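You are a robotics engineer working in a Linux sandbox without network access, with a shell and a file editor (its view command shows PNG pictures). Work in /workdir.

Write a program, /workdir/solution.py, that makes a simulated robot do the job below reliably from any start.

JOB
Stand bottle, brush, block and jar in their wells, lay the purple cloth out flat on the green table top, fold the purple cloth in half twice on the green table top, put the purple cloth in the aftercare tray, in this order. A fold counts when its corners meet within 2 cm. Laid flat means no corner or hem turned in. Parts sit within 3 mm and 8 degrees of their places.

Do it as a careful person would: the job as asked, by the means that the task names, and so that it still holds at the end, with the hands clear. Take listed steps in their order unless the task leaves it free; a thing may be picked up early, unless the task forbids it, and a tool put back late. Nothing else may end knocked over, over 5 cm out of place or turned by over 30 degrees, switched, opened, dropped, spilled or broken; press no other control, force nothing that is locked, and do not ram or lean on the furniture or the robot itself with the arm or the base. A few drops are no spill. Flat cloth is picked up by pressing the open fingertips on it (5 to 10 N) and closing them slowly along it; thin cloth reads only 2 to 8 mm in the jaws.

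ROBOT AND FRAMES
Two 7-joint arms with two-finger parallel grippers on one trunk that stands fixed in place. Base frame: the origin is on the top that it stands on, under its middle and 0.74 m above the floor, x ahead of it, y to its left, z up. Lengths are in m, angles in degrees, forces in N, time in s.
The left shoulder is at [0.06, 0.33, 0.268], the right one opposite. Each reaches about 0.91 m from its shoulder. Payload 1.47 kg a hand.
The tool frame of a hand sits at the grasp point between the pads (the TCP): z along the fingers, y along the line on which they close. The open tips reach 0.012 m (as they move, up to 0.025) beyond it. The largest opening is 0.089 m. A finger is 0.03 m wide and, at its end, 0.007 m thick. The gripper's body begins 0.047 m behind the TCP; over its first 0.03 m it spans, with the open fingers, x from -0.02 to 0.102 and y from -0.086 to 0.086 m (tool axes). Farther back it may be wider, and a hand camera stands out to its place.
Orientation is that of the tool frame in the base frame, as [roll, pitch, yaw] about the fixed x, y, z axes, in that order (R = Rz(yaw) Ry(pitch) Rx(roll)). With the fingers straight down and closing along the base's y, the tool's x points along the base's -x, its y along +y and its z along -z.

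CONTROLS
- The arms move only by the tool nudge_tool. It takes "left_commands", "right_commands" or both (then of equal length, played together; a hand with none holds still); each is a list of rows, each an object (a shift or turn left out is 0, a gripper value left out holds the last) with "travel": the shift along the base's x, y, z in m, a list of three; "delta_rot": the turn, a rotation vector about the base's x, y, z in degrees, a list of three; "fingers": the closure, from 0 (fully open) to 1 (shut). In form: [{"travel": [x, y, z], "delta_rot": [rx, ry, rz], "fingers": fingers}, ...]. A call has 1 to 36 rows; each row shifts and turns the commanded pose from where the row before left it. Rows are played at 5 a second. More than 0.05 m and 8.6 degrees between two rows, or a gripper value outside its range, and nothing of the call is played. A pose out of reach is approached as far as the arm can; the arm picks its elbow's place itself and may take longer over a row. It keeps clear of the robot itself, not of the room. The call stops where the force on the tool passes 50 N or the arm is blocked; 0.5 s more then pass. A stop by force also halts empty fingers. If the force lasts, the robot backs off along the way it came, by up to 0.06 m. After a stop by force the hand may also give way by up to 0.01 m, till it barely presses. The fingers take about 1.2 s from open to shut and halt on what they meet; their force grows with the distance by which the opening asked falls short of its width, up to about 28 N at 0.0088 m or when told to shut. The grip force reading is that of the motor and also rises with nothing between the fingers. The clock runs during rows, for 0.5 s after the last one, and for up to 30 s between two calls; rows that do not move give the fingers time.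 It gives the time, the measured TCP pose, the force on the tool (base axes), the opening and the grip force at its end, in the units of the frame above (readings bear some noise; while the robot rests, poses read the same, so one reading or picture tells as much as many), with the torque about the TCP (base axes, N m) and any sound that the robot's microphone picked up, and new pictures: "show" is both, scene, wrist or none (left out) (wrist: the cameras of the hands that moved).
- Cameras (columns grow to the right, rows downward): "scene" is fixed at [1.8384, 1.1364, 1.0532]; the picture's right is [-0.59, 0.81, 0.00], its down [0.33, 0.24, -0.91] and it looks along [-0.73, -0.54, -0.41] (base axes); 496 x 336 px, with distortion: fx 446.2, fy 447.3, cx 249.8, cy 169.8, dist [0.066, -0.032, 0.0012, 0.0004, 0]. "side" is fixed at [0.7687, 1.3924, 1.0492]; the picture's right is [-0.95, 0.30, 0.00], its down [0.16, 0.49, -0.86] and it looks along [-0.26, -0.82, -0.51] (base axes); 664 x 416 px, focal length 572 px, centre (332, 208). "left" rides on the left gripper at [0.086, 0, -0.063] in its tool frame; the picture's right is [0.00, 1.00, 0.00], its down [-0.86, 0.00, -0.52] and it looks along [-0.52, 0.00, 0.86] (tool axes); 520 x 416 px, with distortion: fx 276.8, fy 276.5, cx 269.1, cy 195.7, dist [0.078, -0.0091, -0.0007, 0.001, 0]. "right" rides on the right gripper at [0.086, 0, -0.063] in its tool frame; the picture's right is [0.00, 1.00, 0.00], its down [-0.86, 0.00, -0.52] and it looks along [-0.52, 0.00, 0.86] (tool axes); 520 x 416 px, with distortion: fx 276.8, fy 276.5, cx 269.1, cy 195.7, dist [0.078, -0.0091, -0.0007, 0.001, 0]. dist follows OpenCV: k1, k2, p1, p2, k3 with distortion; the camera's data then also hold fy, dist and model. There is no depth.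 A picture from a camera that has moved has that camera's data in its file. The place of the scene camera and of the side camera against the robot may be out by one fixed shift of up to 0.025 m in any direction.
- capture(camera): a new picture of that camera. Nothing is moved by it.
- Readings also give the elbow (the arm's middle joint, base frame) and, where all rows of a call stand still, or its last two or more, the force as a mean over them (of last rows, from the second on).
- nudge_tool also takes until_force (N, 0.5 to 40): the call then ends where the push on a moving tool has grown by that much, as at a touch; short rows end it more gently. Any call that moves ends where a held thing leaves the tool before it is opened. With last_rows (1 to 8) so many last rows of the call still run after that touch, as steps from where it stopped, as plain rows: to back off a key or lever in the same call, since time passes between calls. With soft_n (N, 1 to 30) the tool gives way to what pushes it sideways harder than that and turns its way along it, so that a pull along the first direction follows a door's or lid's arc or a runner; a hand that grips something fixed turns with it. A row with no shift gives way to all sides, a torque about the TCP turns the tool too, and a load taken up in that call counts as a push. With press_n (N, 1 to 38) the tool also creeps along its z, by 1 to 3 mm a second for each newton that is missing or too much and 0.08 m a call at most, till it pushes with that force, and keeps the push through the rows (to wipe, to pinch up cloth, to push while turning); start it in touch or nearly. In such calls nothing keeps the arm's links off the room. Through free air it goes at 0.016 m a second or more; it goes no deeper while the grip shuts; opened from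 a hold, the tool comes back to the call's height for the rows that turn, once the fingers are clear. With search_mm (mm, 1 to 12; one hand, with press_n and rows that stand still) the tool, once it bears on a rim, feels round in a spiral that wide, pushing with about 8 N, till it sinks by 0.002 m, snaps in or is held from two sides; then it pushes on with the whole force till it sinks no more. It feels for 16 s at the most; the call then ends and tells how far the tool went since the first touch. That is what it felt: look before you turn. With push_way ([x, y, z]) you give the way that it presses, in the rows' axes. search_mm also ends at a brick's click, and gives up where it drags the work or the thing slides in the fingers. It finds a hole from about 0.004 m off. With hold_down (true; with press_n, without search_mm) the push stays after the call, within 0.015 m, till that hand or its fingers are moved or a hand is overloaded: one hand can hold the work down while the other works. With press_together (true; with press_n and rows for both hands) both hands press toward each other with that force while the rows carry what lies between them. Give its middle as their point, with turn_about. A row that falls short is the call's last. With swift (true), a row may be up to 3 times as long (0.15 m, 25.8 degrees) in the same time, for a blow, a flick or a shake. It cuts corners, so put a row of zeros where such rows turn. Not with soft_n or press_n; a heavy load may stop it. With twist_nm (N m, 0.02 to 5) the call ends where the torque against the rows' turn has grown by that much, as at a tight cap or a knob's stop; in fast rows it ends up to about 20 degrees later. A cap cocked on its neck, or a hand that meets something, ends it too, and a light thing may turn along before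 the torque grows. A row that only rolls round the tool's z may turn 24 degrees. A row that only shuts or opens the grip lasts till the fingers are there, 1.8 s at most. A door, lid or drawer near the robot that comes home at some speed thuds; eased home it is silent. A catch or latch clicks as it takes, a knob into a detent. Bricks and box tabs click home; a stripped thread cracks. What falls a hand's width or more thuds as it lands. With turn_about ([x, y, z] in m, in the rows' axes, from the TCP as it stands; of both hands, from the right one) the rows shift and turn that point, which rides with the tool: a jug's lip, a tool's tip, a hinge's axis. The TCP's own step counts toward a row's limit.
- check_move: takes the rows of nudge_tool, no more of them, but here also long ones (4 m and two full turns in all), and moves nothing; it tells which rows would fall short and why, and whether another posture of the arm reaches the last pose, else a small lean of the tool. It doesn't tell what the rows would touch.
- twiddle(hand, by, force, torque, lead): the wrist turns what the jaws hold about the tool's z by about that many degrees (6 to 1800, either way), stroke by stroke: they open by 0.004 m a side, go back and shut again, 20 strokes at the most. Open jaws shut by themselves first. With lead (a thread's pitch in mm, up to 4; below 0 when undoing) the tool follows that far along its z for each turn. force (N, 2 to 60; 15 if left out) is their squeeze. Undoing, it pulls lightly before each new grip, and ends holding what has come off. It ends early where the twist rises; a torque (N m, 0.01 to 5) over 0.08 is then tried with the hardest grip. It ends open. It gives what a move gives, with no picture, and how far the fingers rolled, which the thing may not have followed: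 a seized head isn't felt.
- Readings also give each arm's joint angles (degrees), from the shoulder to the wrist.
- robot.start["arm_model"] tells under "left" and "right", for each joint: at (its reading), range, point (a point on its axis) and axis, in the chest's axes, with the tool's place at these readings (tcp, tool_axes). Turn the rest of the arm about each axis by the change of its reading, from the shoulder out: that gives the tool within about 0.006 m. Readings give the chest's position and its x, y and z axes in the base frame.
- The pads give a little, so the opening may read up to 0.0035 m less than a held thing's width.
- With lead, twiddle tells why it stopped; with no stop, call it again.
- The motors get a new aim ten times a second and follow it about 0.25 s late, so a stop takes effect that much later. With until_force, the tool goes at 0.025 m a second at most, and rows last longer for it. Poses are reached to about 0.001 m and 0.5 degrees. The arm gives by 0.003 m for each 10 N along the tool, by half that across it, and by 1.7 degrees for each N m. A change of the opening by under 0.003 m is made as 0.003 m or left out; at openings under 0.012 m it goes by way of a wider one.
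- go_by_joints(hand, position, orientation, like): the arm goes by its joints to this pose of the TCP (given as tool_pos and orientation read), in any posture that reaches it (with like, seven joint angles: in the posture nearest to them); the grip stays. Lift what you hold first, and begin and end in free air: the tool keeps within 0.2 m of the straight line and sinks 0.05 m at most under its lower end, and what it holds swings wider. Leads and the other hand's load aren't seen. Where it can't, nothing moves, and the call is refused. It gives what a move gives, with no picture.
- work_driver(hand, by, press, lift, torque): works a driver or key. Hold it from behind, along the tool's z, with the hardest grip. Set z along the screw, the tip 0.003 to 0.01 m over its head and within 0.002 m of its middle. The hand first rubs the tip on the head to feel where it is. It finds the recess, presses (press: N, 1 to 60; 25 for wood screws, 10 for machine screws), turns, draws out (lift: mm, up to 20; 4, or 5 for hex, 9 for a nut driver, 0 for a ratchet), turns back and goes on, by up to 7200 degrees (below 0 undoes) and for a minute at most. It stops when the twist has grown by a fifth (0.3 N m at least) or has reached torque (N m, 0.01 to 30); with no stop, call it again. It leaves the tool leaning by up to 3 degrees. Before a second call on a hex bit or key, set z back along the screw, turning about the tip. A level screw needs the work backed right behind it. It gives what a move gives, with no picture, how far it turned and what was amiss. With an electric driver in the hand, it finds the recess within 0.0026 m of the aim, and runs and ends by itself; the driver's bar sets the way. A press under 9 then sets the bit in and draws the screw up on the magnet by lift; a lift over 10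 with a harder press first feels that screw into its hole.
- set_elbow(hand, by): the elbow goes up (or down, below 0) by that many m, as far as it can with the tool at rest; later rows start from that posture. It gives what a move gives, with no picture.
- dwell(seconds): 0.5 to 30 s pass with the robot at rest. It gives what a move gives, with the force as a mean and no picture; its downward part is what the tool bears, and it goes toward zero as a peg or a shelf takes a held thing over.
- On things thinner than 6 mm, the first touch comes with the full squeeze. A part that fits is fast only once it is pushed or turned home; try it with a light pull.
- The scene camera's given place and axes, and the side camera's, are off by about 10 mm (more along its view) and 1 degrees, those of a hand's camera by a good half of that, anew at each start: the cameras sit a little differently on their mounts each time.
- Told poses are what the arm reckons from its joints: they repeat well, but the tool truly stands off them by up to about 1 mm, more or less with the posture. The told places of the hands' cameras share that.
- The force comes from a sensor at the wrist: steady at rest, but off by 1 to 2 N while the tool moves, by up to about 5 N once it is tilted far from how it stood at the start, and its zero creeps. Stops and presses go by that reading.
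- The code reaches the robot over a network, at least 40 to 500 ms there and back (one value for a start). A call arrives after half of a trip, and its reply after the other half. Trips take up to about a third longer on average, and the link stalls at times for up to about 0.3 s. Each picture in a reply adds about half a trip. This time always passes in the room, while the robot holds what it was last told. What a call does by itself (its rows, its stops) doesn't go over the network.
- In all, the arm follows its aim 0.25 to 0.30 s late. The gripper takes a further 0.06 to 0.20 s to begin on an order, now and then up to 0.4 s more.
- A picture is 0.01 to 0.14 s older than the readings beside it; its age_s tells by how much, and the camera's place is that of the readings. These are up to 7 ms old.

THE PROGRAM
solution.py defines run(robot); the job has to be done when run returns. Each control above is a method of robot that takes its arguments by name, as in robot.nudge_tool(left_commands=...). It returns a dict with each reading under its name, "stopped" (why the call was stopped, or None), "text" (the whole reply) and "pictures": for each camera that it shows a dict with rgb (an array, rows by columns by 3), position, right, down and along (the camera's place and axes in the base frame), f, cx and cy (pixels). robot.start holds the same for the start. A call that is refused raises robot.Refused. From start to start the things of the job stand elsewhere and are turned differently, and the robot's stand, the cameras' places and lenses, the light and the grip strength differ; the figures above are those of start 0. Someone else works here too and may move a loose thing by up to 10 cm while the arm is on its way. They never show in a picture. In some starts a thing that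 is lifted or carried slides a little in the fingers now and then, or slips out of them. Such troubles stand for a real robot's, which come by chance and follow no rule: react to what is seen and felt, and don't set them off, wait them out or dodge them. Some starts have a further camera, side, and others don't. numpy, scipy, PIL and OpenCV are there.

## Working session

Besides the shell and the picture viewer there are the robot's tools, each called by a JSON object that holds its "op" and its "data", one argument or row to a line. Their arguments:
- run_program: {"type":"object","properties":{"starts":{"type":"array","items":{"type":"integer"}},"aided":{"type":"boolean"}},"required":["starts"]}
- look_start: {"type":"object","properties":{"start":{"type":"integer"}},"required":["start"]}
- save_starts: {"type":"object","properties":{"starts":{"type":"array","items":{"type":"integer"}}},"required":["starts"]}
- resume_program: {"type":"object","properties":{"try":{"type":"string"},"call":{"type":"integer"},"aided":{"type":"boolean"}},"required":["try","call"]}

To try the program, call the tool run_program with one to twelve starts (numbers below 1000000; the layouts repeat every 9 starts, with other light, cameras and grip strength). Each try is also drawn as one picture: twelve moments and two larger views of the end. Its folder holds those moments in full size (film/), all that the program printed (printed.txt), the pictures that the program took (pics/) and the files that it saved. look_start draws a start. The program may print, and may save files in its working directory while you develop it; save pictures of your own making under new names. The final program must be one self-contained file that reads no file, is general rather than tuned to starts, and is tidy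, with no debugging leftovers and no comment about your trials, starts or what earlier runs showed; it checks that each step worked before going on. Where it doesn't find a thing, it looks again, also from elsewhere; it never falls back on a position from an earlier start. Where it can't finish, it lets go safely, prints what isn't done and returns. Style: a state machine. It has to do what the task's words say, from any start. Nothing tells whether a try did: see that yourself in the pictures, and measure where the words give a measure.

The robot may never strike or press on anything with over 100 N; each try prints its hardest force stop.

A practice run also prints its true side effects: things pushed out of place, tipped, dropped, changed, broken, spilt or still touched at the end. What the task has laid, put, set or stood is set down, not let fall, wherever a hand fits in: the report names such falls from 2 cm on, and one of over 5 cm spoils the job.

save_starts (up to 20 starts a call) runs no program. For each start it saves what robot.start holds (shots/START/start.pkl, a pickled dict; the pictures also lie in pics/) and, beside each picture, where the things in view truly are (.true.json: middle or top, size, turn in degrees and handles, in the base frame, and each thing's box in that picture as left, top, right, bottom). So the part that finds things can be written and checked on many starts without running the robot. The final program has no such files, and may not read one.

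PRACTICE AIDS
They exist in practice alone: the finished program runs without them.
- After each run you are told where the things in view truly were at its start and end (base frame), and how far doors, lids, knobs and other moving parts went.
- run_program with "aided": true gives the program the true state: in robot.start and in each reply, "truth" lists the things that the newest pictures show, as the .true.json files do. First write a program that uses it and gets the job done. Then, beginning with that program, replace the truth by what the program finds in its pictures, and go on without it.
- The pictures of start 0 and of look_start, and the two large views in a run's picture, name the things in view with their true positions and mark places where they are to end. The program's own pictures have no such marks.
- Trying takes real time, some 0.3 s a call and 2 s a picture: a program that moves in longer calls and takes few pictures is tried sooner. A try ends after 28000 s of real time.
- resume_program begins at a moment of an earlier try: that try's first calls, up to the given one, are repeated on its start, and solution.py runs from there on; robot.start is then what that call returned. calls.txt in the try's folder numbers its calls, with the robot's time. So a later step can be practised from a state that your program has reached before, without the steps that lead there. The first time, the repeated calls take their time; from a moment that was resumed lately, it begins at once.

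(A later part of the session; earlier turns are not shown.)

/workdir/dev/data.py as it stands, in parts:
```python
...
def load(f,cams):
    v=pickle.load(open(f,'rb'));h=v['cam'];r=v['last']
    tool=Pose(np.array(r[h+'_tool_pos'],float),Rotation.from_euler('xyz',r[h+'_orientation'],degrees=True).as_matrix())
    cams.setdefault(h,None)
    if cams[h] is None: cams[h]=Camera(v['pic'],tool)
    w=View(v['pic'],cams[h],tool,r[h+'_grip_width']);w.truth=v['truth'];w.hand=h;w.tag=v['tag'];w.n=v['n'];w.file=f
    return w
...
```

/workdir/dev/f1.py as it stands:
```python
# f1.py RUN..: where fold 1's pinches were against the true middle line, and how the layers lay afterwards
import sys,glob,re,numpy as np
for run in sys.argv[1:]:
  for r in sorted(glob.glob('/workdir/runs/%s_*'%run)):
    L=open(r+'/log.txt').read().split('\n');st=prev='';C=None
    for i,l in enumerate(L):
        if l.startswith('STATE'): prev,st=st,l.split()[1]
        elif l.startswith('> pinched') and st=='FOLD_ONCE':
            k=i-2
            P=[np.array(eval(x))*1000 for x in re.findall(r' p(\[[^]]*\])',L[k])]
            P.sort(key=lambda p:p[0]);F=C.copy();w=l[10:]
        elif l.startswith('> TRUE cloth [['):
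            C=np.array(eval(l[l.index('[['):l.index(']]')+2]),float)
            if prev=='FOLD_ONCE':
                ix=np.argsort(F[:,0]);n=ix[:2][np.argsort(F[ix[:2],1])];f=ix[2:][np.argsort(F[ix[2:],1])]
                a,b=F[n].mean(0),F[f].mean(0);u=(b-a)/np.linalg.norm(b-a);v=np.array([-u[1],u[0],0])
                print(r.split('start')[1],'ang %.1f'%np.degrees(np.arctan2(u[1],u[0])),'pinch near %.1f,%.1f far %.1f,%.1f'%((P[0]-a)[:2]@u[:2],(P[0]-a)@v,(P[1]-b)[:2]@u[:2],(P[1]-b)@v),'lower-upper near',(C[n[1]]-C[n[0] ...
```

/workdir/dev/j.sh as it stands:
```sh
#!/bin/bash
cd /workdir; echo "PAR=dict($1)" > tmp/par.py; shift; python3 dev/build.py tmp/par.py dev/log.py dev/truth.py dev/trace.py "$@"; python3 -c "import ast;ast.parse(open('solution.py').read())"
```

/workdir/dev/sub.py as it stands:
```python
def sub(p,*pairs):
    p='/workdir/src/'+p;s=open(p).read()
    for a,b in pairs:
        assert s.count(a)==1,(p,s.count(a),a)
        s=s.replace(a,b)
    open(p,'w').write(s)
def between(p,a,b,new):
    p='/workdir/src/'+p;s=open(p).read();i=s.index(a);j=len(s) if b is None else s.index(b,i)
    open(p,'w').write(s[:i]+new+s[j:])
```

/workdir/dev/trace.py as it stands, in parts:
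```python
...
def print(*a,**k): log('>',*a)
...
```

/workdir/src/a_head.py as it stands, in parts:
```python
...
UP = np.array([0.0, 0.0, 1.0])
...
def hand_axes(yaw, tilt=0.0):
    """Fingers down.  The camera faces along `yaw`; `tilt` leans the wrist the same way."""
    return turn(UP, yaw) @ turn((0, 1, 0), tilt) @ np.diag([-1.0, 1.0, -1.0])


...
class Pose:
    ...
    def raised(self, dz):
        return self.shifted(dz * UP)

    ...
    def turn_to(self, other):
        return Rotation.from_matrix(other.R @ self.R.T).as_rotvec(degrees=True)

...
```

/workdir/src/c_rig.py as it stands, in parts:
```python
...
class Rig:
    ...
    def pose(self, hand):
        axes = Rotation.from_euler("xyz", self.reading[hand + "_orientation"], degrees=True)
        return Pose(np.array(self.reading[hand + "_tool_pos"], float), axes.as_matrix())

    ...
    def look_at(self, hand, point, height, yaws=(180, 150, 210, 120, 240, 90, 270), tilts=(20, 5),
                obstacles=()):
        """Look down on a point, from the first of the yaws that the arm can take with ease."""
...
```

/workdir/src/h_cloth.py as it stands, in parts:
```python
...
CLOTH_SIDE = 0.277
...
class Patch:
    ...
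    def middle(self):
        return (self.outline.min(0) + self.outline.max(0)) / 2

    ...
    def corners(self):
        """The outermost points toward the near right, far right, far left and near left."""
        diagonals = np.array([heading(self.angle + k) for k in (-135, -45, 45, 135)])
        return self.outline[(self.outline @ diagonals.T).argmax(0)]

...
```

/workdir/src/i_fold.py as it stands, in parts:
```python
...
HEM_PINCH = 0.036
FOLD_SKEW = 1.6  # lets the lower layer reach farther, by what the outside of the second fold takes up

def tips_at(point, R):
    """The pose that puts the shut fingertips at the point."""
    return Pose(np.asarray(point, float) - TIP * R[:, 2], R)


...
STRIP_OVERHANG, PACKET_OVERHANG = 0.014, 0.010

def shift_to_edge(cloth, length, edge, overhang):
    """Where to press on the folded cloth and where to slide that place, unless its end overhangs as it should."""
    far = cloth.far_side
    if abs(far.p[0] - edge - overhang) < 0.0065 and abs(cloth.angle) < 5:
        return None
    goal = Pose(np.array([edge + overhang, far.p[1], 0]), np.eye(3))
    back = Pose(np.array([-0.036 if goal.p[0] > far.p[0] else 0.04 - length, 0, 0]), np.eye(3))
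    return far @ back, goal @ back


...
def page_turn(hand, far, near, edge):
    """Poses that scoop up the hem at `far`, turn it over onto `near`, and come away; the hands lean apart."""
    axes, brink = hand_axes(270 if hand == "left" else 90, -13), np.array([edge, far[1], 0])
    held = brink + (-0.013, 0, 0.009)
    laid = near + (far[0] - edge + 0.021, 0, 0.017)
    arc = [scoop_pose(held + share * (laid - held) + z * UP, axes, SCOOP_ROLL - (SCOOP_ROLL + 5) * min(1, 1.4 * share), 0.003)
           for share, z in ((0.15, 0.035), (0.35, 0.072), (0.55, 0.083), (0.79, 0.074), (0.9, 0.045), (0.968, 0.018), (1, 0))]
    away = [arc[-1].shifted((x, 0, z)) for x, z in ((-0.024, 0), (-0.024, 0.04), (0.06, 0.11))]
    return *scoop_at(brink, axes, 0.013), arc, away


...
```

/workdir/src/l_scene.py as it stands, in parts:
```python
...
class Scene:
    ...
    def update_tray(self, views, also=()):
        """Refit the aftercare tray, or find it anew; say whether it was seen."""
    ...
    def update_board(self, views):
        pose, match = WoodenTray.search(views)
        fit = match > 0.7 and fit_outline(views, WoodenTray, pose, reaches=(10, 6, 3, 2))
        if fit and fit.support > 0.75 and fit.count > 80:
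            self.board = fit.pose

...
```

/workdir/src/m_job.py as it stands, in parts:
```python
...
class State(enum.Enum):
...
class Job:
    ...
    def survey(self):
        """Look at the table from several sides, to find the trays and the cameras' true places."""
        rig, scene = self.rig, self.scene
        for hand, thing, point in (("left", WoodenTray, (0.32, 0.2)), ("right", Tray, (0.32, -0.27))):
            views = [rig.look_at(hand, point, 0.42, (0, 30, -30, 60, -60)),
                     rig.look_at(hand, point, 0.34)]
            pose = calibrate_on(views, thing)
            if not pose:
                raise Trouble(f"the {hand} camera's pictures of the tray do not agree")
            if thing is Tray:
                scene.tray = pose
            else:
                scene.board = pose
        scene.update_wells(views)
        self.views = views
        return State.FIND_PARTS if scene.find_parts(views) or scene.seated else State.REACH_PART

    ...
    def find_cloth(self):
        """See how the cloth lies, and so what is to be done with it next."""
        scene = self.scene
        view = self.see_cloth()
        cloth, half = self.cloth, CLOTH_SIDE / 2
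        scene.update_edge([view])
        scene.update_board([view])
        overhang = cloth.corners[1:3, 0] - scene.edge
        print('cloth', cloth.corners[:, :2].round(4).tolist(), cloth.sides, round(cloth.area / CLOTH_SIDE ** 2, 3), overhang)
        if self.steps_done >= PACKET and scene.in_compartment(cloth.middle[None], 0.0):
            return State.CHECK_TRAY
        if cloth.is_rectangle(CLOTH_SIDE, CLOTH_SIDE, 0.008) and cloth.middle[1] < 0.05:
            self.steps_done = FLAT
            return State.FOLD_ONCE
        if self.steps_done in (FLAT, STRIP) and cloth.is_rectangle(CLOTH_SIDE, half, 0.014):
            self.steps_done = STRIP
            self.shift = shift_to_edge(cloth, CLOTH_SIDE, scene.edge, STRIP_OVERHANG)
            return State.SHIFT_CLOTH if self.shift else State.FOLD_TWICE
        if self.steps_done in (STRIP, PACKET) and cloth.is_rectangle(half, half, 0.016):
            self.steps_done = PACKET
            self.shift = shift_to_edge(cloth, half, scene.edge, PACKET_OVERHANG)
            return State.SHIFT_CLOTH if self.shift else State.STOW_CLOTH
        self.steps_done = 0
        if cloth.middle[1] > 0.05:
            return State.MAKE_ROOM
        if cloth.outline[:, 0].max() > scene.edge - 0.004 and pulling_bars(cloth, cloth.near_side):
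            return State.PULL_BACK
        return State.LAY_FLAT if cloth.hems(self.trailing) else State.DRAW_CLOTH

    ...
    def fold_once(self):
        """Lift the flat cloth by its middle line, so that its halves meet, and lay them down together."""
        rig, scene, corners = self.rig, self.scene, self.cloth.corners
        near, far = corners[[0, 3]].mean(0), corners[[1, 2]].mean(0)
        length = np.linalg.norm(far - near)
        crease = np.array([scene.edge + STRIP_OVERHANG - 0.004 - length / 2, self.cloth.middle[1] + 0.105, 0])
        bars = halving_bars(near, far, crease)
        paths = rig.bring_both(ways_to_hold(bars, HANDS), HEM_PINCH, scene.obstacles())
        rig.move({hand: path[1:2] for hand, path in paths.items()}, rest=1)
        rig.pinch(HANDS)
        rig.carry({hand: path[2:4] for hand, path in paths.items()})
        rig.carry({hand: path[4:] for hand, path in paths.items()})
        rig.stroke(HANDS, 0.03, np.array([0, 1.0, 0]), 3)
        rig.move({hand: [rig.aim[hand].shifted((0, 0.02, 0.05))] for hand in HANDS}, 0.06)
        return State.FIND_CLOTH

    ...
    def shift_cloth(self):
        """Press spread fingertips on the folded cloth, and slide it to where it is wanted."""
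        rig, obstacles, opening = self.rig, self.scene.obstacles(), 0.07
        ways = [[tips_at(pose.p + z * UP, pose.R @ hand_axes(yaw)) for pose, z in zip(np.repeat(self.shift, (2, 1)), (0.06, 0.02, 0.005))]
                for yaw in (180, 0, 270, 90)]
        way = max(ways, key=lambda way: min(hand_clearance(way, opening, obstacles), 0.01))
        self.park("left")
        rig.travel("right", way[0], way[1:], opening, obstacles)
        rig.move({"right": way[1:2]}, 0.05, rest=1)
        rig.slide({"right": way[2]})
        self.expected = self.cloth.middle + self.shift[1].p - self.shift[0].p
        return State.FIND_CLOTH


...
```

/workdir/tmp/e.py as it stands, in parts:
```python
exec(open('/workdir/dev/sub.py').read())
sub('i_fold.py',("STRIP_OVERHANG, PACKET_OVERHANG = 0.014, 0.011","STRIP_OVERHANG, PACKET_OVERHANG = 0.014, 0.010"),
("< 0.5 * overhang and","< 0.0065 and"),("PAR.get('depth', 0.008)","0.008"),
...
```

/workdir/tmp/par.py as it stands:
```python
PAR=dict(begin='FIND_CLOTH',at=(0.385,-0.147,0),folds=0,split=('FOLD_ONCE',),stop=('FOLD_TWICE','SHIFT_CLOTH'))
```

```bash
cd /workdir && python3 - <<'E'
exec(open('dev/sub.py').read())
sub('i_fold.py',('FOLD_SKEW = 1.6','FOLD_SKEW = 0.5'))
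sub('m_job.py',('''        length = np.linalg.norm(far - near)
        crease = np.array([scene.edge + STRIP_OVERHANG - 0.004 - length / 2, self.cloth.middle[1] + 0.105, 0])
''','''        crease = np.array([scene.edge - 0.012 - CLOTH_SIDE / 2, self.cloth.middle[1] + 0.105, 0])
'''))
E
dev/j.sh "begin='FIND_CLOTH',at=(0.385,-0.147,0),folds=0,stop=('STOW_CLOTH',)"
```

```text
(no output)
```

{"op": "resume_program", "data": {
  "try": "078_start61",
  "call": 145,
  "aided": true
}}

```text
start 61: the program ran to its end; ended at 411 s after 56 calls; force stops 0; side effects: none; picture: runs/080_start61/film.png
truly, at the start (base frame, m): aftercare tray middle [0.372, -0.402, 0.014], turned 93.0 degrees; chain wash bottle middle [0.273, -0.257, 0.04], turned 66.0 degrees; chain brush middle [0.23, -0.166, 0.038], turned 57.0 degrees; buffing block middle [0.356, -0.131, 0.03], turned 54.0 degrees; polish jar middle [0.493, -0.118, 0.021], turned 116.0 degrees; purple cloth middle [0.341, 0.233, 0.011], its own corners [[0.443, 0.186, 0.003], [0.467, 0.328, 0.003], [0.196, 0.299, 0.001], [0.204, 0.145, 0.007]], 61% lying open; green table top top [0.185, -0.072, 0.0], turned -90.0 degrees; aftercare tray top [0.404, -0.4, 0.004], turned -87.0 degrees; wooden tray middle [0.262, 0.129, 0.009], turned 84.0 degrees
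truly, at the end (base frame, m): aftercare tray middle [0.371, -0.403, 0.014], turned 93.0 degrees; chain wash bottle middle [0.282, -0.475, 0.044], turned 74.0 degrees; chain brush middle [0.281, -0.433, 0.042], turned 12.0 degrees; buffing block middle [0.278, -0.395, 0.034], turned 92.0 degrees; polish jar middle [0.277, -0.346, 0.025], turned 87.0 degrees; purple cloth middle [0.484, -0.098, 0.004], its own corners [[0.421, -0.17, 0.003], [0.412, -0.161, 0.003], [0.418, -0.162, 0.007], [0.425, -0.166, 0.001]], 28% lying open; green table top top [0.185, -0.072, 0.0], turned -90.0 degrees; aftercare tray top [0.403, -0.401, 0.004], turned -87.0 degrees; wooden tray middle [0.262, 0.129, 0.009], turned 84.0 degrees; battery pack middle [0.27, 0.468, 0.025], turned 90.0 degrees; red lead middle [0.385, 0.538, 0.003]; yellow lead middle [0.465, 0.538, 0.003]; lens stand middle [0.269, 0.57, 0.055], turned 90.0 degrees
```

```bash
cd /workdir && grep -E "STATE|TRUE|pinched|cloth \[|scooped" runs/080_start61/log.txt | cut -c1-170; python3 dev/f1.py 080
```

```text
STATE FIND_CLOTH 290.6 n 0
> cloth [[0.2499, -0.2868], [0.5224, -0.2777], [0.5114, -0.0027], [0.2394, -0.016]] [0.2727 0.2753 0.2723 0.271 ] 0.976 [-0.0209 -0.0319]
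> TRUE cloth [[249, -290, 1], [525, -280, 2], [515, -1, 1], [239, -15, 4]] dist [276, 393, 275, 279, 390, 276] {'lies_open': 1.0}
STATE FOLD_ONCE 291.8 n 2
> pinched [0.0023, 0.0029]
STATE FIND_CLOTH 332.6 n 18
> cloth [[0.2576, -0.1636], [0.5339, -0.1618], [0.5412, -0.0254], [0.2613, -0.0256]] [0.2763 0.1366 0.2799 0.1381] 0.5 [-0.0097 -0.0024]
> TRUE cloth [[256, -165, 3], [533, -164, 3], [537, -162, 1], [260, -161, 1]] dist [277, 281, 6, 5, 273, 277] {'lies_open': 0.52}
STATE SHIFT_CLOTH 342.6 n 24
STATE FIND_CLOTH 355.8 n 31
> cloth [[0.2764, -0.1635], [0.5535, -0.165], [0.5626, -0.0232], [0.2777, -0.0272]] [0.2771 0.1421 0.285  0.1364] 0.506 [0.0101 0.0192]
> TRUE cloth [[276, -164, 3], [553, -164, 4], [556, -161, -1], [279, -160, 1]] dist [277, 280, 5, 7, 274, 277] {'lies_open': 0.52}
STATE FOLD_TWICE 358.7 n 33
> scooped [0.0029, 0.0029]
STATE FIND_CLOTH 386.2 n 43
> cloth [[0.273, -0.1628], [0.4026, -0.1685], [0.4082, -0.028], [0.2699, -0.0171]] [0.1297 0.1406 0.1387 0.1458] 0.257 [-0.1399 -0.1343]
> TRUE cloth [[274, -163, 3], [266, -153, 3], [271, -155, 7], [278, -159, 1]] dist [13, 9, 6, 7, 14, 10] {'lies_open': 0.27}
STATE SHIFT_CLOTH 393.5 n 46
STATE FIND_CLOTH 408.2 n 52
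> cloth [[0.4208, -0.1695], [0.5575, -0.1707], [0.5522, -0.0254], [0.4125, -0.0249]] [0.1367 0.1454 0.1398 0.1448] 0.265 [0.0145 0.0093]
> TRUE cloth [[421, -170, 3], [412, -161, 3], [418, -162, 7], [425, -166, 1]] dist [13, 9, 6, 7, 14, 10] {'lies_open': 0.28}
STATE STOW_CLOTH 410.8 n 54
61 ang 2.5 pinch near 12.0,-1.4 far -13.6,1.6 lower-upper near [4. 4.] far [4. 2.] [0.0023, 0.0029]
```

```bash
cd /workdir && python3 - <<'E'
import glob,pickle,collections
c=collections.Counter()
for f in sorted(glob.glob('runs/07[48]_start*/v00[3-9]*.pkl'))+sorted(glob.glob('runs/07[48]_start*/v01*.pkl')):
    T=pickle.load(open(f,'rb'))['truth'] or []
    for t in T:
        if 'table' in t['name']: c[str({k:v for k,v in t.items() if k not in('box',)})]+=1
for k,v in c.most_common(6): print(v,k[:300])
E
for f in runs/078_*/log.txt; do grep -m3 "> edge" $f | cut -c8-40 | awk '{printf "%.2f %d %.4f | ", $1,$2,$3}'; echo; done; cat src/g_plan.py
```

```text
65 {'name': 'green table top', 'top': [0.185, -0.072, 0.0], 'size': [0.895, 0.71], 'yaw': -90.0}
31 {'name': 'green table top', 'top': [0.185, -0.073, 0.0], 'size': [0.895, 0.71], 'yaw': -90.0}
0.00 0 0.5400 | 1.00 52 0.5448 | 1.00 25 0.5458 | 
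0.00 0 0.5400 | 1.00 66 0.5449 | 1.00 25 0.5449 | 
0.00 0 0.5400 | 1.00 80 0.5439 | 1.00 25 0.5438 | 
0.00 0 0.5400 | 1.00 74 0.5433 | 0.96 26 0.5437 | 
0.00 0 0.5400 | 1.00 80 0.5425 | 1.00 26 0.5423 | 
0.00 0 0.5400 | 1.00 80 0.5444 | 1.00 24 0.5445 | 
0.00 0 0.5400 | 0.00 0 0.5400 | 1.00 26 0.5450 | 
0.00 0 0.5400 | 0.00 0 0.5400 | 1.00 26 0.5446 | 
0.00 0 0.5400 | 0.00 0 0.5400 | 1.00 25 0.5442 | 
0.00 0 0.5400 | 1.00 80 0.5436 | 1.00 26 0.5437 | 
0.00 0 0.5400 | 1.00 80 0.5437 | 1.00 26 0.5436 | 
0.00 0 0.5400 | 1.00 80 0.5444 | 1.00 26 0.5445 | 
# ---------------------------------------------------------------- planning a part's transfer

@dataclass(frozen=True, eq=False)
class Transfer:
    """How the right hand takes a part from `pick` to `place`."""
    pick: Pose
    place: Pose
    grasp: Pose
    width: float
    into_well: bool
    way: list = field(default_factory=list)
    posture: np.ndarray = None

    @property
    def hover(self):
        return self.pick.raised(max(0.065, 0.115 - self.pick.p[2]))


def pad_point(width):
    return (tip_reach(width) - 0.008) * UP


def grasp_on(part, yaw, tilt):
    """The hand's pose on an upright part, in the part's frame, and the part's width there."""
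    R = hand_axes(yaw, tilt)
    width = part.size[1] if abs(R[1, 1]) > 0.5 else part.size[0]
    lowest, pad = (finger_points(width) @ R.T)[:, 2].min(), R @ pad_point(width)
    return Pose(np.array([-pad[0], -pad[1], part.grip_from - lowest]), R), width


def carrying_way(start, end, grasp, part, width, obstacles):
    """Waypoints from above one place to above another: low where there is room, else over the top."""
    def raised_to(pose, foot_z):
        return pose.raised(foot_z - (pose @ grasp.inverse()).apply(part.corners)[:, 2].min())

    def room(way):
        poses = sample_path(way)
        load = np.vstack([(pose @ grasp.inverse()).apply(part.corners) for pose in poses])
        return min([hand_clearance(poses, width, obstacles)] + [b.distance(load).min() for b in obstacles])

    first, last = raised_to(start, 0.04), raised_to(end, 0.04)
    enough = min(0.01, room([first, first]) - 0.001, room([last, last]) - 0.001)
    middle = first.toward(last, 0.5)
    ways = [[first, last]] + [[first, middle.shifted(reach * heading(angle)), last]
                              for reach in (0.05, 0.1) for angle in range(0, 360, 45)]
    over = [raised_to(start, 0.095), raised_to(end, 0.095)]
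    return next((way for way in ways if room(way) > enough), [first, *over, last])


def stands(pose):
    return pose.R[2, 2] > 0.98


def gap_round(pose, opening, obstacles):
    return hand_clearance([pose, pose.raised(0.03)], opening, obstacles)


def seating_options(part, pose, goal, obstacles):
    """Transfers of a standing part into its well, each with its cost."""
    if part.round:
        facings = [Pose(pose.p, turn(UP, spin) @ goal.R) for spin in (0, -20, 20, -45, 45, -70, 70, -90, 90)]
    else:
        facings = [pose, pose @ Pose(0 * UP, turn(UP, 180))]
    for yaw, tilt in itertools.product(range(0, 360, 15 if part.round else 90), (0, -15, 15, -30, 30, 42)):
        grasp, width = grasp_on(part, yaw, tilt)
        place_gap = gap_round(goal @ grasp, width + 0.008, obstacles)
        for facing in facings if place_gap > 0.002 else ():
            pick_gap = gap_round(facing @ grasp, width + 0.016, obstacles)
            if pick_gap > 0.002:
                cost = (abs(tilt + 3) / 30 + np.linalg.norm(facing.turn_to(goal)) / 120 + abs(wrap(yaw - 240)) / 400
                        + 60 * max(0, 0.014 - pick_gap) + 150 * max(0, 0.012 - place_gap))
                yield cost, Transfer(facing @ grasp, goal @ grasp, grasp, width, True)


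def grips_on(part, pose):
    """Hand poses that shut on the part, in whatever attitude it is, along a level line; with its width there."""
    axis = pose.R[:, 2]
    if not part.round:
        lines = list(zip(pose.R.T, part.size))
    elif stands(pose):
        lines = [(heading(angle), part.size[0]) for angle in range(0, 180, 30)]
    else:
        lines = [(unit(np.cross(axis, UP)), part.size[0]), (axis, part.size[2])]
    for (line, width), side, tilt, along in itertools.product(
            lines, (1, -1), (0, 25, -25, 48, 56), (0, 0.012, -0.012)):
        if abs(line[2]) < 0.6:
            y = side * line
            z = turn(y, tilt) @ unit(y * y[2] - UP)
            R = np.column_stack([np.cross(y, z), y, z])
            pick = Pose(part.middle(pose) + along * np.cross(y, np.cross(axis, y)) - R @ pad_point(width), R)
            yield pick.raised(max(0, 0.002 - pick.apply(finger_points(width))[:, 2].min())), width


def tipped(R, axis, to):
    """The axes R, turned the shortest way so that `axis` comes to point along `to`."""
    return Rotation.align_vectors([to], [axis])[0].as_matrix() @ R


def resting_places(part, pose, spot):
    """Poses on the table at the spot, with their costs: upright, or else lying with its top turned from the arm."""
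    def resting(R):
        middle = R @ (part.size[2] / 2 * UP)
        return Pose(spot - at_height(middle, (part.corners @ R.T)[:, 2].min()), R)

    upright = tipped(pose.R, pose.R[:, 2], UP)
    yield from ((0, resting(turn(UP, yaw) @ upright)) for yaw in range(0, 360, 30))
    if not part.round:
        yield from ((0, resting(turn(UP, yaw) @ tipped(pose.R, pose.R[:, 2], -UP))) for yaw in range(0, 360, 30))
    if not stands(pose):
        across = pose.R[:, np.abs(pose.R[2, :2]).argmin()]
        level = tipped(pose.R, across, unit(across * (1, 1, 0)))
        level = tipped(level, level[:, 2], unit(level[:, 2] * (1, 1, 0)))
        for angle in range(-90, 91, 30):
            yield 4 + abs(angle) / 30, resting(turn(UP, 20 + angle - bearing(level[:, 2])) @ level)


def staging_options(part, pose, obstacles):
    """Transfers of a part that has fallen, or stands hemmed in, to a free spot on the table."""
    spots = block_points(np.arange(0.26, 0.47, 0.02), np.arange(-0.26, 0.01, 0.02), (0,))
    room = np.min([box.distance(spots) for box in obstacles], 0)
    spot = spots[(np.minimum(room, 0.1) - 0.2 * np.linalg.norm(spots - (0.38, -0.14, 0), axis=1)).argmax()]
    goals = list(resting_places(part, pose, spot))
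    for pick, width in grips_on(part, pose):
        shutting = [hand_clearance([pick], width + play, obstacles) + 0.002 for play in (0.008, 0.001)]
        pick_gap = min(gap_round(pick, min(width + 0.016, MAX_OPENING), obstacles), *shutting)
        grasp = pose.inverse() @ pick
        off_centre = np.linalg.norm(pick.apply(pad_point(width)) - part.middle(pose))
        for cost, goal in goals if pick_gap > 0.001 else ():
            place = goal @ grasp
            if place.R[2, 2] < -0.5 and abs(place.R[2, 1]) < 0.3 and place.apply(finger_points(width))[:, 2].min() > 0:
                place_gap = gap_round(place, width + 0.012, obstacles)
                if place_gap > 0.003:
                    yield (cost + 40 * off_centre + 20 * width + np.linalg.norm(pick.turn_to(place)) / 120
                           + 100 * max(0, 0.008 - pick_gap) + 60 * max(0, 0.015 - place_gap),
                           Transfer(pick, place, grasp, width, False))


def plan_transfer(rig, part, pose, goal, obstacles, failed):
    """Choose a grasp and an arm posture that take the part to its well or, failing that, to a better place.

    Grasps like the `failed` ones come last.
    """
    def like_failed(pick):
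        return sum(np.linalg.norm(pick.p - old.p) < 0.02 and np.linalg.norm(pick.turn_to(old)) < 25 for old in failed)

    seating = seating_options(part, pose, goal, obstacles) if stands(pose) else ()
    for options in (seating, staging_options(part, pose, obstacles)):
        plan = choose_transfer(rig, part, [(cost + 2 * like_failed(o.pick), o) for cost, o in options], obstacles)
        if plan:
            return plan
    raise Trouble(f"no clear way to move the {part.name}")


def choose_transfer(rig, part, options, obstacles):
    """The cheapest option that the arm can carry out with a margin."""
    arm, known, best = rig.arms["right"], {}, (np.inf, None)

    def margin_at(pose):
        key = (*pose.p.round(3), *pose.R.round(1).ravel())
        if key not in known:
            known[key] = np.max(arm.margin(arm.postures(pose, 60)), initial=-1.0)
        return known[key]

    for cost, option in sorted(options, key=rating):
        if cost > best[0] - 0.3:
            break
        if any(cost + tightness(margin_at(pose)) > best[0] - 0.3 for pose in (option.place, option.pick)):
            continue
        way = carrying_way(option.pick, option.place, option.grasp, part, option.width, obstacles)
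        above = option.hover.raised(max(0, rig.HIGH - option.hover.p[2]))
        posture, margin = rig.best_posture(
            "right", [above, option.pick, *way, option.place, option.place.raised(0.1)])
        if cost + tightness(margin) < best[0]:
            best = cost + tightness(margin), replace(option, way=way, posture=posture)
    return best[1]


def tightness(margin):
    return np.inf if margin < 0.002 else 100 * max(0.0, 0.025 - margin)
```

```bash
cd /workdir && cp -r src src_078 && python3 - <<'E'
exec(open('dev/sub.py').read())
sub('i_fold.py',('far[0] - edge + 0.021','far[0] - edge + 0.024'),
('''def shift_to_edge(cloth, length, edge, overhang):''','''def shift_to_edge(cloth, length, edge, overhang):'''))
sub('m_job.py',
('''        ways = [[tips_at(pose.p + z * UP, pose.R @ hand_axes(yaw)) for pose, z in zip(np.repeat(self.shift, (2, 1)), (0.06, 0.02, 0.005))]
                for yaw in (180, 0, 270, 90)]
''','''        start, goal = self.shift
        stages = (start.raised(0.06), start.raised(0.02), goal.raised(0.005))
        ways = [[tips_at(pose.p, pose.R @ hand_axes(yaw)) for pose in stages] for yaw in (180, 0, 270, 90)]
'''),
('self.cloth.middle + self.shift[1].p - self.shift[0].p','self.cloth.middle + goal.p - start.p'),
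('''        for hand, thing, point in (("left", WoodenTray, (0.32, 0.2)), ("right", Tray, (0.32, -0.27))):
            views = [rig.look_at(hand, point, 0.42, (0, 30, -30, 60, -60)),
                     rig.look_at(hand, point, 0.34)]
''','''        aside = ((0, 0), (0.03, -0.07), (-0.03, 0.05))[self.troubles[State.SURVEY, self.part] % 3]
        for hand, thing, point in (("left", WoodenTray, (0.32, 0.2)), ("right", Tray, (0.32, -0.27))):
            views = [rig.look_at(hand, np.add(point, aside), 0.42, (0, 30, -30, 60, -60)),
                     rig.look_at(hand, np.add(point, aside), 0.34)]
'''),
('''        scene.update_board([view])
        overhang = cloth.corners[1:3, 0] - scene.edge
        print('cloth', cloth.corners[:, :2].round(4).tolist(), cloth.sides, round(cloth.area / CLOTH_SIDE ** 2, 3), overhang)
''','''        scene.update_board([view])
        old = scene.tray; print('tray', scene.update_tray([view]), scene.tray.p - old.p, old.turn_to(scene.tray)); scene.tray = old
        print('cloth', cloth.corners[:, :2].round(4).tolist(), cloth.sides, round(cloth.area / CLOTH_SIDE ** 2, 3))
'''))
E
dev/j.sh ""; awk 'length>120 {print FILENAME": "FNR": "length}' src/*.py
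```

```text
src/f_things.py: 32: 126
src/h_cloth.py: 102: 133
src/i_fold.py: 104: 122
src/i_fold.py: 116: 126
src/i_fold.py: 117: 126
src/i_fold.py: 136: 125
src/l_scene.py: 16: 121
src/l_scene.py: 75: 122
src/m_job.py: 217: 123
src/m_job.py: 272: 131
src/m_job.py: 358: 121
src/m_job.py: 398: 125
```

{"op": "run_program", "data": {
  "starts": [69,70,71,72,73,74,75,76,77,78,79,80],
  "aided": true
}}

```text
start 69: the program ran to its end; ended at 520 s after 235 calls; force stops 0; side effects: none; picture: runs/081_start69/film.png
truly, at the start (base frame, m): aftercare tray middle [0.378, -0.396, 0.014], turned 88.0 degrees; chain wash bottle middle [0.306, -0.148, 0.04], turned 52.0 degrees; chain brush middle [0.245, -0.127, 0.038], turned 65.0 degrees; buffing block middle [0.349, -0.235, 0.03], turned 117.0 degrees; polish jar middle [0.416, -0.135, 0.021], turned 98.0 degrees; purple cloth middle [0.341, 0.235, 0.011], its own corners [[0.455, 0.157, 0.001], [0.467, 0.328, 0.003], [0.196, 0.299, 0.001], [0.208, 0.145, 0.006]], 61% lying open; green table top top [0.185, -0.072, 0.0], turned -90.0 degrees; aftercare tray top [0.41, -0.398, 0.004], turned -92.0 degrees; wooden tray middle [0.277, 0.115, 0.009], turned 70.0 degrees
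truly, at the end (base frame, m): aftercare tray middle [0.375, -0.399, 0.014], turned 86.0 degrees; chain wash bottle middle [0.279, -0.46, 0.044], turned 50.0 degrees; chain brush middle [0.281, -0.418, 0.042], turned 43.0 degrees; buffing block middle [0.285, -0.381, 0.034], turned 86.0 degrees; polish jar middle [0.287, -0.333, 0.025], turned 85.0 degrees; purple cloth middle [0.415, -0.408, 0.008], its own corners [[0.35, -0.339, 0.008], [0.358, -0.33, 0.009], [0.355, -0.339, 0.011], [0.356, -0.34, 0.005]], 26% lying open; green table top top [0.185, -0.072, 0.0], turned -90.0 degrees; aftercare tray top [0.407, -0.401, 0.004], turned -94.0 degrees; wooden tray middle [0.281, 0.148, 0.009], turned 78.0 degrees; battery pack middle [0.27, 0.468, 0.025], turned 90.0 degrees; red lead middle [0.385, 0.538, 0.003]; yellow lead middle [0.465, 0.538, 0.003]; lens stand middle [0.269, 0.57, 0.055], turned 90.0 degrees

start 70: the program ran to its end; ended at 502 s after 208 calls; force stops 0; side effects: none; picture: runs/081_start70/film.png
truly, at the start (base frame, m): aftercare tray middle [0.372, -0.402, 0.014], turned 93.0 degrees; chain wash bottle middle [0.273, -0.257, 0.04], turned 66.0 degrees; chain brush middle [0.23, -0.166, 0.038], turned 57.0 degrees; buffing block middle [0.356, -0.131, 0.03], turned 54.0 degrees; polish jar middle [0.493, -0.118, 0.021], turned 116.0 degrees; purple cloth middle [0.341, 0.233, 0.011], its own corners [[0.443, 0.186, 0.003], [0.467, 0.327, 0.003], [0.196, 0.299, 0.001], [0.204, 0.145, 0.007]], 61% lying open; green table top top [0.185, -0.073, 0.0], turned -90.0 degrees; aftercare tray top [0.404, -0.4, 0.004], turned -87.0 degrees; wooden tray middle [0.262, 0.129, 0.009], turned 84.0 degrees
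truly, at the end (base frame, m): aftercare tray middle [0.372, -0.406, 0.014], turned 91.0 degrees; chain wash bottle middle [0.281, -0.476, 0.044], turned 64.0 degrees; chain brush middle [0.28, -0.433, 0.042], turned 10.0 degrees; buffing block middle [0.279, -0.396, 0.034], turned 91.0 degrees; polish jar middle [0.278, -0.348, 0.025], turned 115.0 degrees; purple cloth middle [0.414, -0.41, 0.008], its own corners [[0.345, -0.343, 0.008], [0.352, -0.339, 0.009], [0.349, -0.347, 0.01], [0.349, -0.344, 0.005]], 27% lying open; green table top top [0.185, -0.073, 0.0], turned -90.0 degrees; aftercare tray top [0.404, -0.405, 0.004], turned -89.0 degrees; wooden tray middle [0.262, 0.129, 0.009], turned 84.0 degrees; battery pack middle [0.27, 0.468, 0.025], turned 90.0 degrees; red lead middle [0.385, 0.538, 0.003]; yellow lead middle [0.465, 0.538, 0.003]; lens stand middle [0.269, 0.57, 0.055], turned 90.0 degrees

start 71: the program ran to its end; ended at 515 s after 221 calls; force stops 0; side effects: none; picture: runs/081_start71/film.png
truly, at the start (base frame, m): aftercare tray middle [0.301, -0.399, 0.014], turned 85.0 degrees; chain wash bottle middle [0.176, -0.23, 0.04], turned 62.0 degrees; chain brush middle [0.257, -0.221, 0.038], turned 96.0 degrees; buffing block middle [0.328, -0.251, 0.03], turned 90.0 degrees; polish jar middle [0.472, -0.19, 0.021], turned 129.0 degrees; purple cloth middle [0.341, 0.238, 0.01], its own corners [[0.447, 0.18, 0.001], [0.468, 0.328, 0.003], [0.196, 0.3, 0.001], [0.207, 0.143, 0.007]], 61% lying open; green table top top [0.185, -0.073, 0.0], turned -90.0 degrees; aftercare tray top [0.333, -0.401, 0.004], turned -95.0 degrees; wooden tray middle [0.272, 0.119, 0.009], turned 103.0 degrees
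truly, at the end (base frame, m): aftercare tray middle [0.299, -0.399, 0.014], turned 84.0 degrees; chain wash bottle middle [0.201, -0.457, 0.044], turned 61.0 degrees; chain brush middle [0.205, -0.415, 0.042], turned 50.0 degrees; buffing block middle [0.208, -0.377, 0.034], turned 84.0 degrees; polish jar middle [0.213, -0.329, 0.025], turned 133.0 degrees; purple cloth middle [0.34, -0.409, 0.008], its own corners [[0.28, -0.334, 0.007], [0.288, -0.33, 0.009], [0.284, -0.338, 0.01], [0.284, -0.337, 0.005]], 27% lying open; green table top top [0.185, -0.073, 0.0], turned -90.0 degrees; aftercare tray top [0.331, -0.403, 0.004], turned -96.0 degrees; wooden tray middle [0.273, 0.141, 0.009], turned 97.0 degrees; battery pack middle [0.27, 0.468, 0.025], turned 90.0 degrees; red lead middle [0.385, 0.538, 0.003]; yellow lead middle [0.465, 0.538, 0.003]; lens stand middle [0.269, 0.57, 0.055], turned 90.0 degrees

start 72: the program ran to its end; ended at 554 s after 220 calls; force stops 0; side effects: none; picture: runs/081_start72/film.png
truly, at the start (base frame, m): aftercare tray middle [0.339, -0.394, 0.014], turned 86.0 degrees; chain wash bottle middle [0.187, -0.213, 0.04], turned 103.0 degrees; chain brush middle [0.267, -0.153, 0.038], turned 98.0 degrees; buffing block middle [0.357, -0.254, 0.03], turned 100.0 degrees; polish jar middle [0.466, -0.193, 0.021], turned 91.0 degrees; purple cloth middle [0.341, 0.232, 0.013], its own corners [[0.457, 0.168, 0.001], [0.467, 0.328, 0.003], [0.196, 0.3, 0.001], [0.206, 0.143, 0.007]], 62% lying open; green table top top [0.185, -0.072, 0.0], turned -90.0 degrees; aftercare tray top [0.371, -0.396, 0.004], turned -94.0 degrees; wooden tray middle [0.228, 0.145, 0.009], turned 85.0 degrees
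truly, at the end (base frame, m): aftercare tray middle [0.338, -0.396, 0.014], turned 85.0 degrees; chain wash bottle middle [0.241, -0.455, 0.044], turned 102.0 degrees; chain brush middle [0.244, -0.412, 0.042], turned 76.0 degrees; buffing block middle [0.247, -0.375, 0.034], turned 84.0 degrees; polish jar middle [0.251, -0.327, 0.025], turned 90.0 degrees; purple cloth middle [0.379, -0.402, 0.008], its own corners [[0.318, -0.326, 0.007], [0.326, -0.323, 0.009], [0.32, -0.339, 0.011], [0.322, -0.33, 0.005]], 28% lying open; green table top top [0.185, -0.072, 0.0], turned -90.0 degrees; aftercare tray top [0.37, -0.398, 0.004], turned -95.0 degrees; wooden tray middle [0.228, 0.145, 0.009], turned 85.0 degrees; battery pack middle [0.27, 0.468, 0.025], turned 90.0 degrees; red lead middle [0.385, 0.538, 0.003]; yellow lead middle [0.465, 0.538, 0.003]; lens stand middle [0.269, 0.57, 0.055], turned 90.0 degrees

start 73: the program ran to its end; ended at 246 s after 88 calls; force stops 0; side effects: none; picture: runs/081_start73/film.png
truly, at the start (base frame, m): aftercare tray middle [0.288, -0.376, 0.014], turned 89.0 degrees; chain wash bottle middle [0.164, -0.109, 0.04], turned 126.0 degrees; chain brush middle [0.238, -0.128, 0.038], turned 94.0 degrees; buffing block middle [0.415, -0.167, 0.03], turned 61.0 degrees; polish jar middle [0.486, -0.286, 0.021], turned 66.0 degrees; purple cloth middle [0.341, 0.232, 0.012], its own corners [[0.458, 0.135, 0.026], [0.464, 0.327, 0.003], [0.195, 0.302, 0.001], [0.205, 0.142, 0.007]], 63% lying open; green table top top [0.185, -0.073, 0.0], turned -90.0 degrees; aftercare tray top [0.32, -0.376, 0.004], turned -91.0 degrees; wooden tray middle [0.299, 0.153, 0.009], turned 81.0 degrees
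truly, at the end (base frame, m): aftercare tray middle [0.286, -0.378, 0.014], turned 89.0 degrees; chain wash bottle middle [0.193, -0.445, 0.044], turned 126.0 degrees; chain brush middle [0.194, -0.403, 0.042], turned 74.0 degrees; buffing block middle [0.194, -0.365, 0.034], turned 89.0 degrees; polish jar middle [0.196, -0.317, 0.025], turned 69.0 degrees; purple cloth middle [0.341, 0.232, 0.012], its own corners [[0.458, 0.135, 0.026], [0.464, 0.327, 0.003], [0.195, 0.302, 0.001], [0.205, 0.142, 0.007]], 63% lying open; green table top top [0.185, -0.073, 0.0], turned -90.0 degrees; aftercare tray top [0.318, -0.379, 0.004], turned -91.0 degrees; wooden tray middle [0.299, 0.153, 0.009], turned 81.0 degrees; battery pack middle [0.27, 0.468, 0.025], turned 90.0 degrees; red lead middle [0.385, 0.538, 0.003]; lens stand middle [0.269, 0.57, 0.055], turned 90.0 degrees

start 74: the program ran to its end; ended at 523 s after 229 calls; force stops 0; side effects: none; picture: runs/081_start74/film.png
truly, at the start (base frame, m): aftercare tray middle [0.357, -0.382, 0.014], turned 88.0 degrees; chain wash bottle middle [0.359, -0.16, 0.04], turned 76.0 degrees; chain brush middle [0.26, -0.176, 0.038], turned 77.0 degrees; buffing block middle [0.353, -0.112, 0.03], turned 113.0 degrees; polish jar middle [0.442, -0.112, 0.021], turned 86.0 degrees; purple cloth middle [0.341, 0.232, 0.013], its own corners [[0.453, 0.169, 0.001], [0.467, 0.329, 0.003], [0.196, 0.301, 0.001], [0.205, 0.143, 0.007]], 61% lying open; green table top top [0.185, -0.072, 0.0], turned -90.0 degrees; aftercare tray top [0.389, -0.383, 0.004], turned -92.0 degrees; wooden tray middle [0.245, 0.145, 0.009], turned 82.0 degrees
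truly, at the end (base frame, m): aftercare tray middle [0.363, -0.386, 0.014], turned 88.0 degrees; chain wash bottle middle [0.268, -0.449, 0.044], turned 78.0 degrees; chain brush middle [0.269, -0.407, 0.042], turned 77.0 degrees; buffing block middle [0.271, -0.369, 0.034], turned 88.0 degrees; polish jar middle [0.274, -0.32, 0.025], turned 85.0 degrees; purple cloth middle [0.401, -0.391, 0.008], its own corners [[0.333, -0.324, 0.007], [0.343, -0.318, 0.009], [0.34, -0.326, 0.01], [0.336, -0.325, 0.005]], 28% lying open; green table top top [0.185, -0.072, 0.0], turned -90.0 degrees; aftercare tray top [0.395, -0.387, 0.004], turned -92.0 degrees; wooden tray middle [0.245, 0.145, 0.009], turned 82.0 degrees; battery pack middle [0.27, 0.468, 0.025], turned 90.0 degrees; red lead middle [0.385, 0.538, 0.003]; yellow lead middle [0.465, 0.538, 0.003]; lens stand middle [0.269, 0.57, 0.055], turned 90.0 degrees

start 75: the program ran to its end; ended at 473 s after 228 calls; force stops 0; side effects: none; picture: runs/081_start75/film.png
truly, at the start (base frame, m): aftercare tray middle [0.369, -0.384, 0.014], turned 89.0 degrees; chain wash bottle middle [0.346, -0.155, 0.04], turned 124.0 degrees; chain brush middle [0.2, -0.131, 0.038], turned 78.0 degrees; buffing block middle [0.333, -0.235, 0.03], turned 71.0 degrees; polish jar middle [0.481, -0.157, 0.021], turned 67.0 degrees; purple cloth middle [0.341, 0.231, 0.015], its own corners [[0.459, 0.183, 0.006], [0.465, 0.319, 0.023], [0.198, 0.301, 0.006], [0.205, 0.143, 0.007]], 60% lying open; green table top top [0.185, -0.072, 0.0], turned -90.0 degrees; aftercare tray top [0.401, -0.384, 0.004], turned -91.0 degrees; wooden tray middle [0.303, 0.222, 0.009], turned 91.0 degrees
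truly, at the end (base frame, m): aftercare tray middle [0.369, -0.385, 0.014], turned 89.0 degrees; chain wash bottle middle [0.276, -0.451, 0.044], turned 124.0 degrees; chain brush middle [0.277, -0.409, 0.042], turned 33.0 degrees; buffing block middle [0.278, -0.371, 0.034], turned 89.0 degrees; polish jar middle [0.279, -0.322, 0.025], turned 47.0 degrees; purple cloth middle [0.409, -0.391, 0.008], its own corners [[0.339, -0.324, 0.008], [0.351, -0.318, 0.009], [0.347, -0.327, 0.01], [0.344, -0.325, 0.005]], 27% lying open; green table top top [0.185, -0.072, 0.0], turned -90.0 degrees; aftercare tray top [0.401, -0.385, 0.004], turned -91.0 degrees; wooden tray middle [0.303, 0.222, 0.009], turned 91.0 degrees; battery pack middle [0.27, 0.468, 0.025], turned 90.0 degrees; red lead middle [0.385, 0.538, 0.003]; yellow lead middle [0.465, 0.538, 0.003]; lens stand middle [0.269, 0.57, 0.055], turned 90.0 degrees

start 76: the program ran to its end; ended at 574 s after 218 calls; force stops 0; side effects: none; picture: runs/081_start76/film.png
truly, at the start (base frame, m): aftercare tray middle [0.339, -0.39, 0.014], turned 84.0 degrees; chain wash bottle middle [0.207, -0.148, 0.04], turned 53.0 degrees; chain brush middle [0.245, -0.201, 0.038], turned 113.0 degrees; buffing block middle [0.321, -0.172, 0.03], turned 81.0 degrees; polish jar middle [0.432, -0.148, 0.021], turned 116.0 degrees; purple cloth middle [0.341, 0.232, 0.013], its own corners [[0.452, 0.19, 0.009], [0.468, 0.327, 0.003], [0.196, 0.3, 0.001], [0.204, 0.144, 0.007]], 61% lying open; green table top top [0.185, -0.073, 0.0], turned -90.0 degrees; aftercare tray top [0.371, -0.393, 0.004], turned -96.0 degrees; wooden tray middle [0.271, 0.138, 0.009], turned 94.0 degrees
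truly, at the end (base frame, m): aftercare tray middle [0.339, -0.39, 0.014], turned 84.0 degrees; chain wash bottle middle [0.24, -0.447, 0.044], turned 52.0 degrees; chain brush middle [0.245, -0.405, 0.042], turned 67.0 degrees; buffing block middle [0.249, -0.368, 0.034], turned 84.0 degrees; polish jar middle [0.254, -0.32, 0.025], turned 115.0 degrees; purple cloth middle [0.377, -0.395, 0.008], its own corners [[0.313, -0.32, 0.007], [0.325, -0.316, 0.009], [0.321, -0.325, 0.01], [0.319, -0.324, 0.005]], 27% lying open; green table top top [0.185, -0.073, 0.0], turned -90.0 degrees; aftercare tray top [0.371, -0.394, 0.004], turned -96.0 degrees; wooden tray middle [0.271, 0.138, 0.009], turned 94.0 degrees; battery pack middle [0.27, 0.468, 0.025], turned 90.0 degrees; red lead middle [0.385, 0.538, 0.003]; yellow lead middle [0.465, 0.538, 0.003]; lens stand middle [0.269, 0.57, 0.055], turned 90.0 degrees

start 77: the program ran to its end; ended at 447 s after 212 calls; force stops 0; side effects: none; picture: runs/081_start77/film.png
truly, at the start (base frame, m): aftercare tray middle [0.379, -0.384, 0.014], turned 90.0 degrees; chain wash bottle middle [0.257, -0.12, 0.04], turned 106.0 degrees; chain brush middle [0.313, -0.132, 0.038], turned 110.0 degrees; buffing block middle [0.405, -0.221, 0.03], turned 89.0 degrees; polish jar middle [0.464, -0.135, 0.021], turned 109.0 degrees; purple cloth middle [0.341, 0.23, 0.014], its own corners [[0.463, 0.172, 0.006], [0.462, 0.318, 0.006], [0.196, 0.299, 0.008], [0.204, 0.143, 0.007]], 60% lying open; green table top top [0.185, -0.073, 0.0], turned -90.0 degrees; aftercare tray top [0.411, -0.384, 0.004], turned -90.0 degrees; wooden tray middle [0.338, 0.216, 0.009], turned 93.0 degrees
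truly, at the end (base frame, m): aftercare tray middle [0.379, -0.383, 0.014], turned 90.0 degrees; chain wash bottle middle [0.287, -0.45, 0.044], turned 106.0 degrees; chain brush middle [0.287, -0.409, 0.042], turned 109.0 degrees; buffing block middle [0.287, -0.371, 0.034], turned 89.0 degrees; polish jar middle [0.288, -0.321, 0.025], turned 109.0 degrees; purple cloth middle [0.417, -0.388, 0.008], its own corners [[0.344, -0.324, 0.007], [0.358, -0.317, 0.009], [0.356, -0.326, 0.012], [0.349, -0.325, 0.005]], 28% lying open; green table top top [0.185, -0.073, 0.0], turned -90.0 degrees; aftercare tray top [0.411, -0.384, 0.004], turned -90.0 degrees; wooden tray middle [0.339, 0.216, 0.009], turned 93.0 degrees; battery pack middle [0.27, 0.468, 0.025], turned 90.0 degrees; red lead middle [0.385, 0.538, 0.003]; yellow lead middle [0.465, 0.538, 0.003]; lens stand middle [0.269, 0.57, 0.055], turned 90.0 degrees

start 78: the program ran to its end; ended at 319 s after 135 calls; force stops 0; side effects: none; picture: runs/081_start78/film.png
truly, at the start (base frame, m): aftercare tray middle [0.378, -0.397, 0.014], turned 88.0 degrees; chain wash bottle middle [0.306, -0.148, 0.04], turned 52.0 degrees; chain brush middle [0.245, -0.127, 0.038], turned 65.0 degrees; buffing block middle [0.349, -0.235, 0.03], turned 117.0 degrees; polish jar middle [0.416, -0.135, 0.021], turned 98.0 degrees; purple cloth middle [0.341, 0.235, 0.011], its own corners [[0.455, 0.157, 0.001], [0.467, 0.328, 0.003], [0.196, 0.299, 0.001], [0.208, 0.145, 0.006]], 61% lying open; green table top top [0.185, -0.073, 0.0], turned -90.0 degrees; aftercare tray top [0.41, -0.398, 0.004], turned -92.0 degrees; wooden tray middle [0.277, 0.115, 0.009], turned 70.0 degrees
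truly, at the end (base frame, m): aftercare tray middle [0.379, -0.401, 0.014], turned 86.0 degrees; chain wash bottle middle [0.282, -0.461, 0.044], turned 50.0 degrees; chain brush middle [0.285, -0.419, 0.042], turned 43.0 degrees; buffing block middle [0.289, -0.382, 0.034], turned 86.0 degrees; polish jar middle [0.291, -0.333, 0.025], turned 97.0 degrees; purple cloth middle [0.337, -0.148, 0.005], its own corners [[0.352, -0.119, 0.001], [0.424, 0.015, 0.003], [0.167, -0.092, 0.001], [0.301, -0.298, 0.007]], 77% lying open; green table top top [0.185, -0.073, 0.0], turned -90.0 degrees; aftercare tray top [0.411, -0.404, 0.004], turned -94.0 degrees; wooden tray middle [0.282, 0.149, 0.009], turned 78.0 degrees; battery pack middle [0.27, 0.468, 0.025], turned 90.0 degrees; red lead middle [0.385, 0.538, 0.003]; yellow lead middle [0.465, 0.538, 0.003]; lens stand middle [0.269, 0.57, 0.055], turned 90.0 degrees

start 79: the program ran to its end; ended at 140 s after 64 calls; force stops 0; side effects: none; picture: runs/081_start79/film.png
truly, at the start (base frame, m): aftercare tray middle [0.372, -0.402, 0.014], turned 93.0 degrees; chain wash bottle middle [0.273, -0.257, 0.04], turned 66.0 degrees; chain brush middle [0.23, -0.166, 0.038], turned 57.0 degrees; buffing block middle [0.356, -0.131, 0.03], turned 54.0 degrees; polish jar middle [0.493, -0.118, 0.021], turned 116.0 degrees; purple cloth middle [0.341, 0.233, 0.011], its own corners [[0.443, 0.186, 0.003], [0.467, 0.327, 0.003], [0.196, 0.299, 0.001], [0.204, 0.145, 0.007]], 61% lying open; green table top top [0.185, -0.073, 0.0], turned -90.0 degrees; aftercare tray top [0.404, -0.4, 0.004], turned -87.0 degrees; wooden tray middle [0.262, 0.129, 0.009], turned 84.0 degrees
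truly, at the end (base frame, m): aftercare tray middle [0.372, -0.402, 0.014], turned 93.0 degrees; chain wash bottle middle [0.273, -0.257, 0.04], turned 66.0 degrees; chain brush middle [0.23, -0.166, 0.038], turned 57.0 degrees; buffing block middle [0.356, -0.131, 0.03], turned 54.0 degrees; polish jar middle [0.493, -0.118, 0.021], turned 116.0 degrees; purple cloth middle [0.341, 0.233, 0.011], its own corners [[0.443, 0.186, 0.003], [0.467, 0.327, 0.003], [0.196, 0.299, 0.001], [0.204, 0.145, 0.007]], 61% lying open; green table top top [0.185, -0.073, 0.0], turned -90.0 degrees; aftercare tray top [0.404, -0.4, 0.004], turned -87.0 degrees; wooden tray middle [0.262, 0.129, 0.009], turned 84.0 degrees; battery pack middle [0.27, 0.468, 0.025], turned 90.0 degrees

start 80: the program ran to its end; ended at 1121 s after 449 calls; force stops 0; side effects: none; picture: runs/081_start80/film.png
truly, at the start (base frame, m): aftercare tray middle [0.301, -0.399, 0.014], turned 85.0 degrees; chain wash bottle middle [0.176, -0.23, 0.04], turned 62.0 degrees; chain brush middle [0.257, -0.221, 0.038], turned 96.0 degrees; buffing block middle [0.328, -0.251, 0.03], turned 90.0 degrees; polish jar middle [0.472, -0.19, 0.021], turned 129.0 degrees; purple cloth middle [0.341, 0.238, 0.01], its own corners [[0.447, 0.18, 0.001], [0.468, 0.328, 0.003], [0.196, 0.3, 0.001], [0.207, 0.143, 0.007]], 61% lying open; green table top top [0.185, -0.072, 0.0], turned -90.0 degrees; aftercare tray top [0.333, -0.401, 0.004], turned -95.0 degrees; wooden tray middle [0.272, 0.119, 0.009], turned 103.0 degrees
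truly, at the end (base frame, m): aftercare tray middle [0.298, -0.402, 0.014], turned 83.0 degrees; chain wash bottle middle [0.199, -0.458, 0.044], turned 60.0 degrees; chain brush middle [0.204, -0.416, 0.042], turned 49.0 degrees; buffing block middle [0.208, -0.378, 0.034], turned 83.0 degrees; polish jar middle [0.213, -0.33, 0.025], turned 128.0 degrees; purple cloth middle [0.391, -0.129, 0.001], its own corners [[0.25, -0.273, 0.004], [0.525, -0.27, 0.001], [0.529, 0.007, 0.001], [0.265, -0.003, 0.009]], 100% lying open; green table top top [0.185, -0.072, 0.0], turned -90.0 degrees; aftercare tray top [0.33, -0.406, 0.004], turned -97.0 degrees; wooden tray middle [0.272, 0.141, 0.009], turned 98.0 degrees; battery pack middle [0.27, 0.468, 0.025], turned 90.0 degrees; red lead middle [0.385, 0.538, 0.003]; yellow lead middle [0.465, 0.538, 0.003]; lens stand middle [0.269, 0.57, 0.055], turned 90.0 degrees
```

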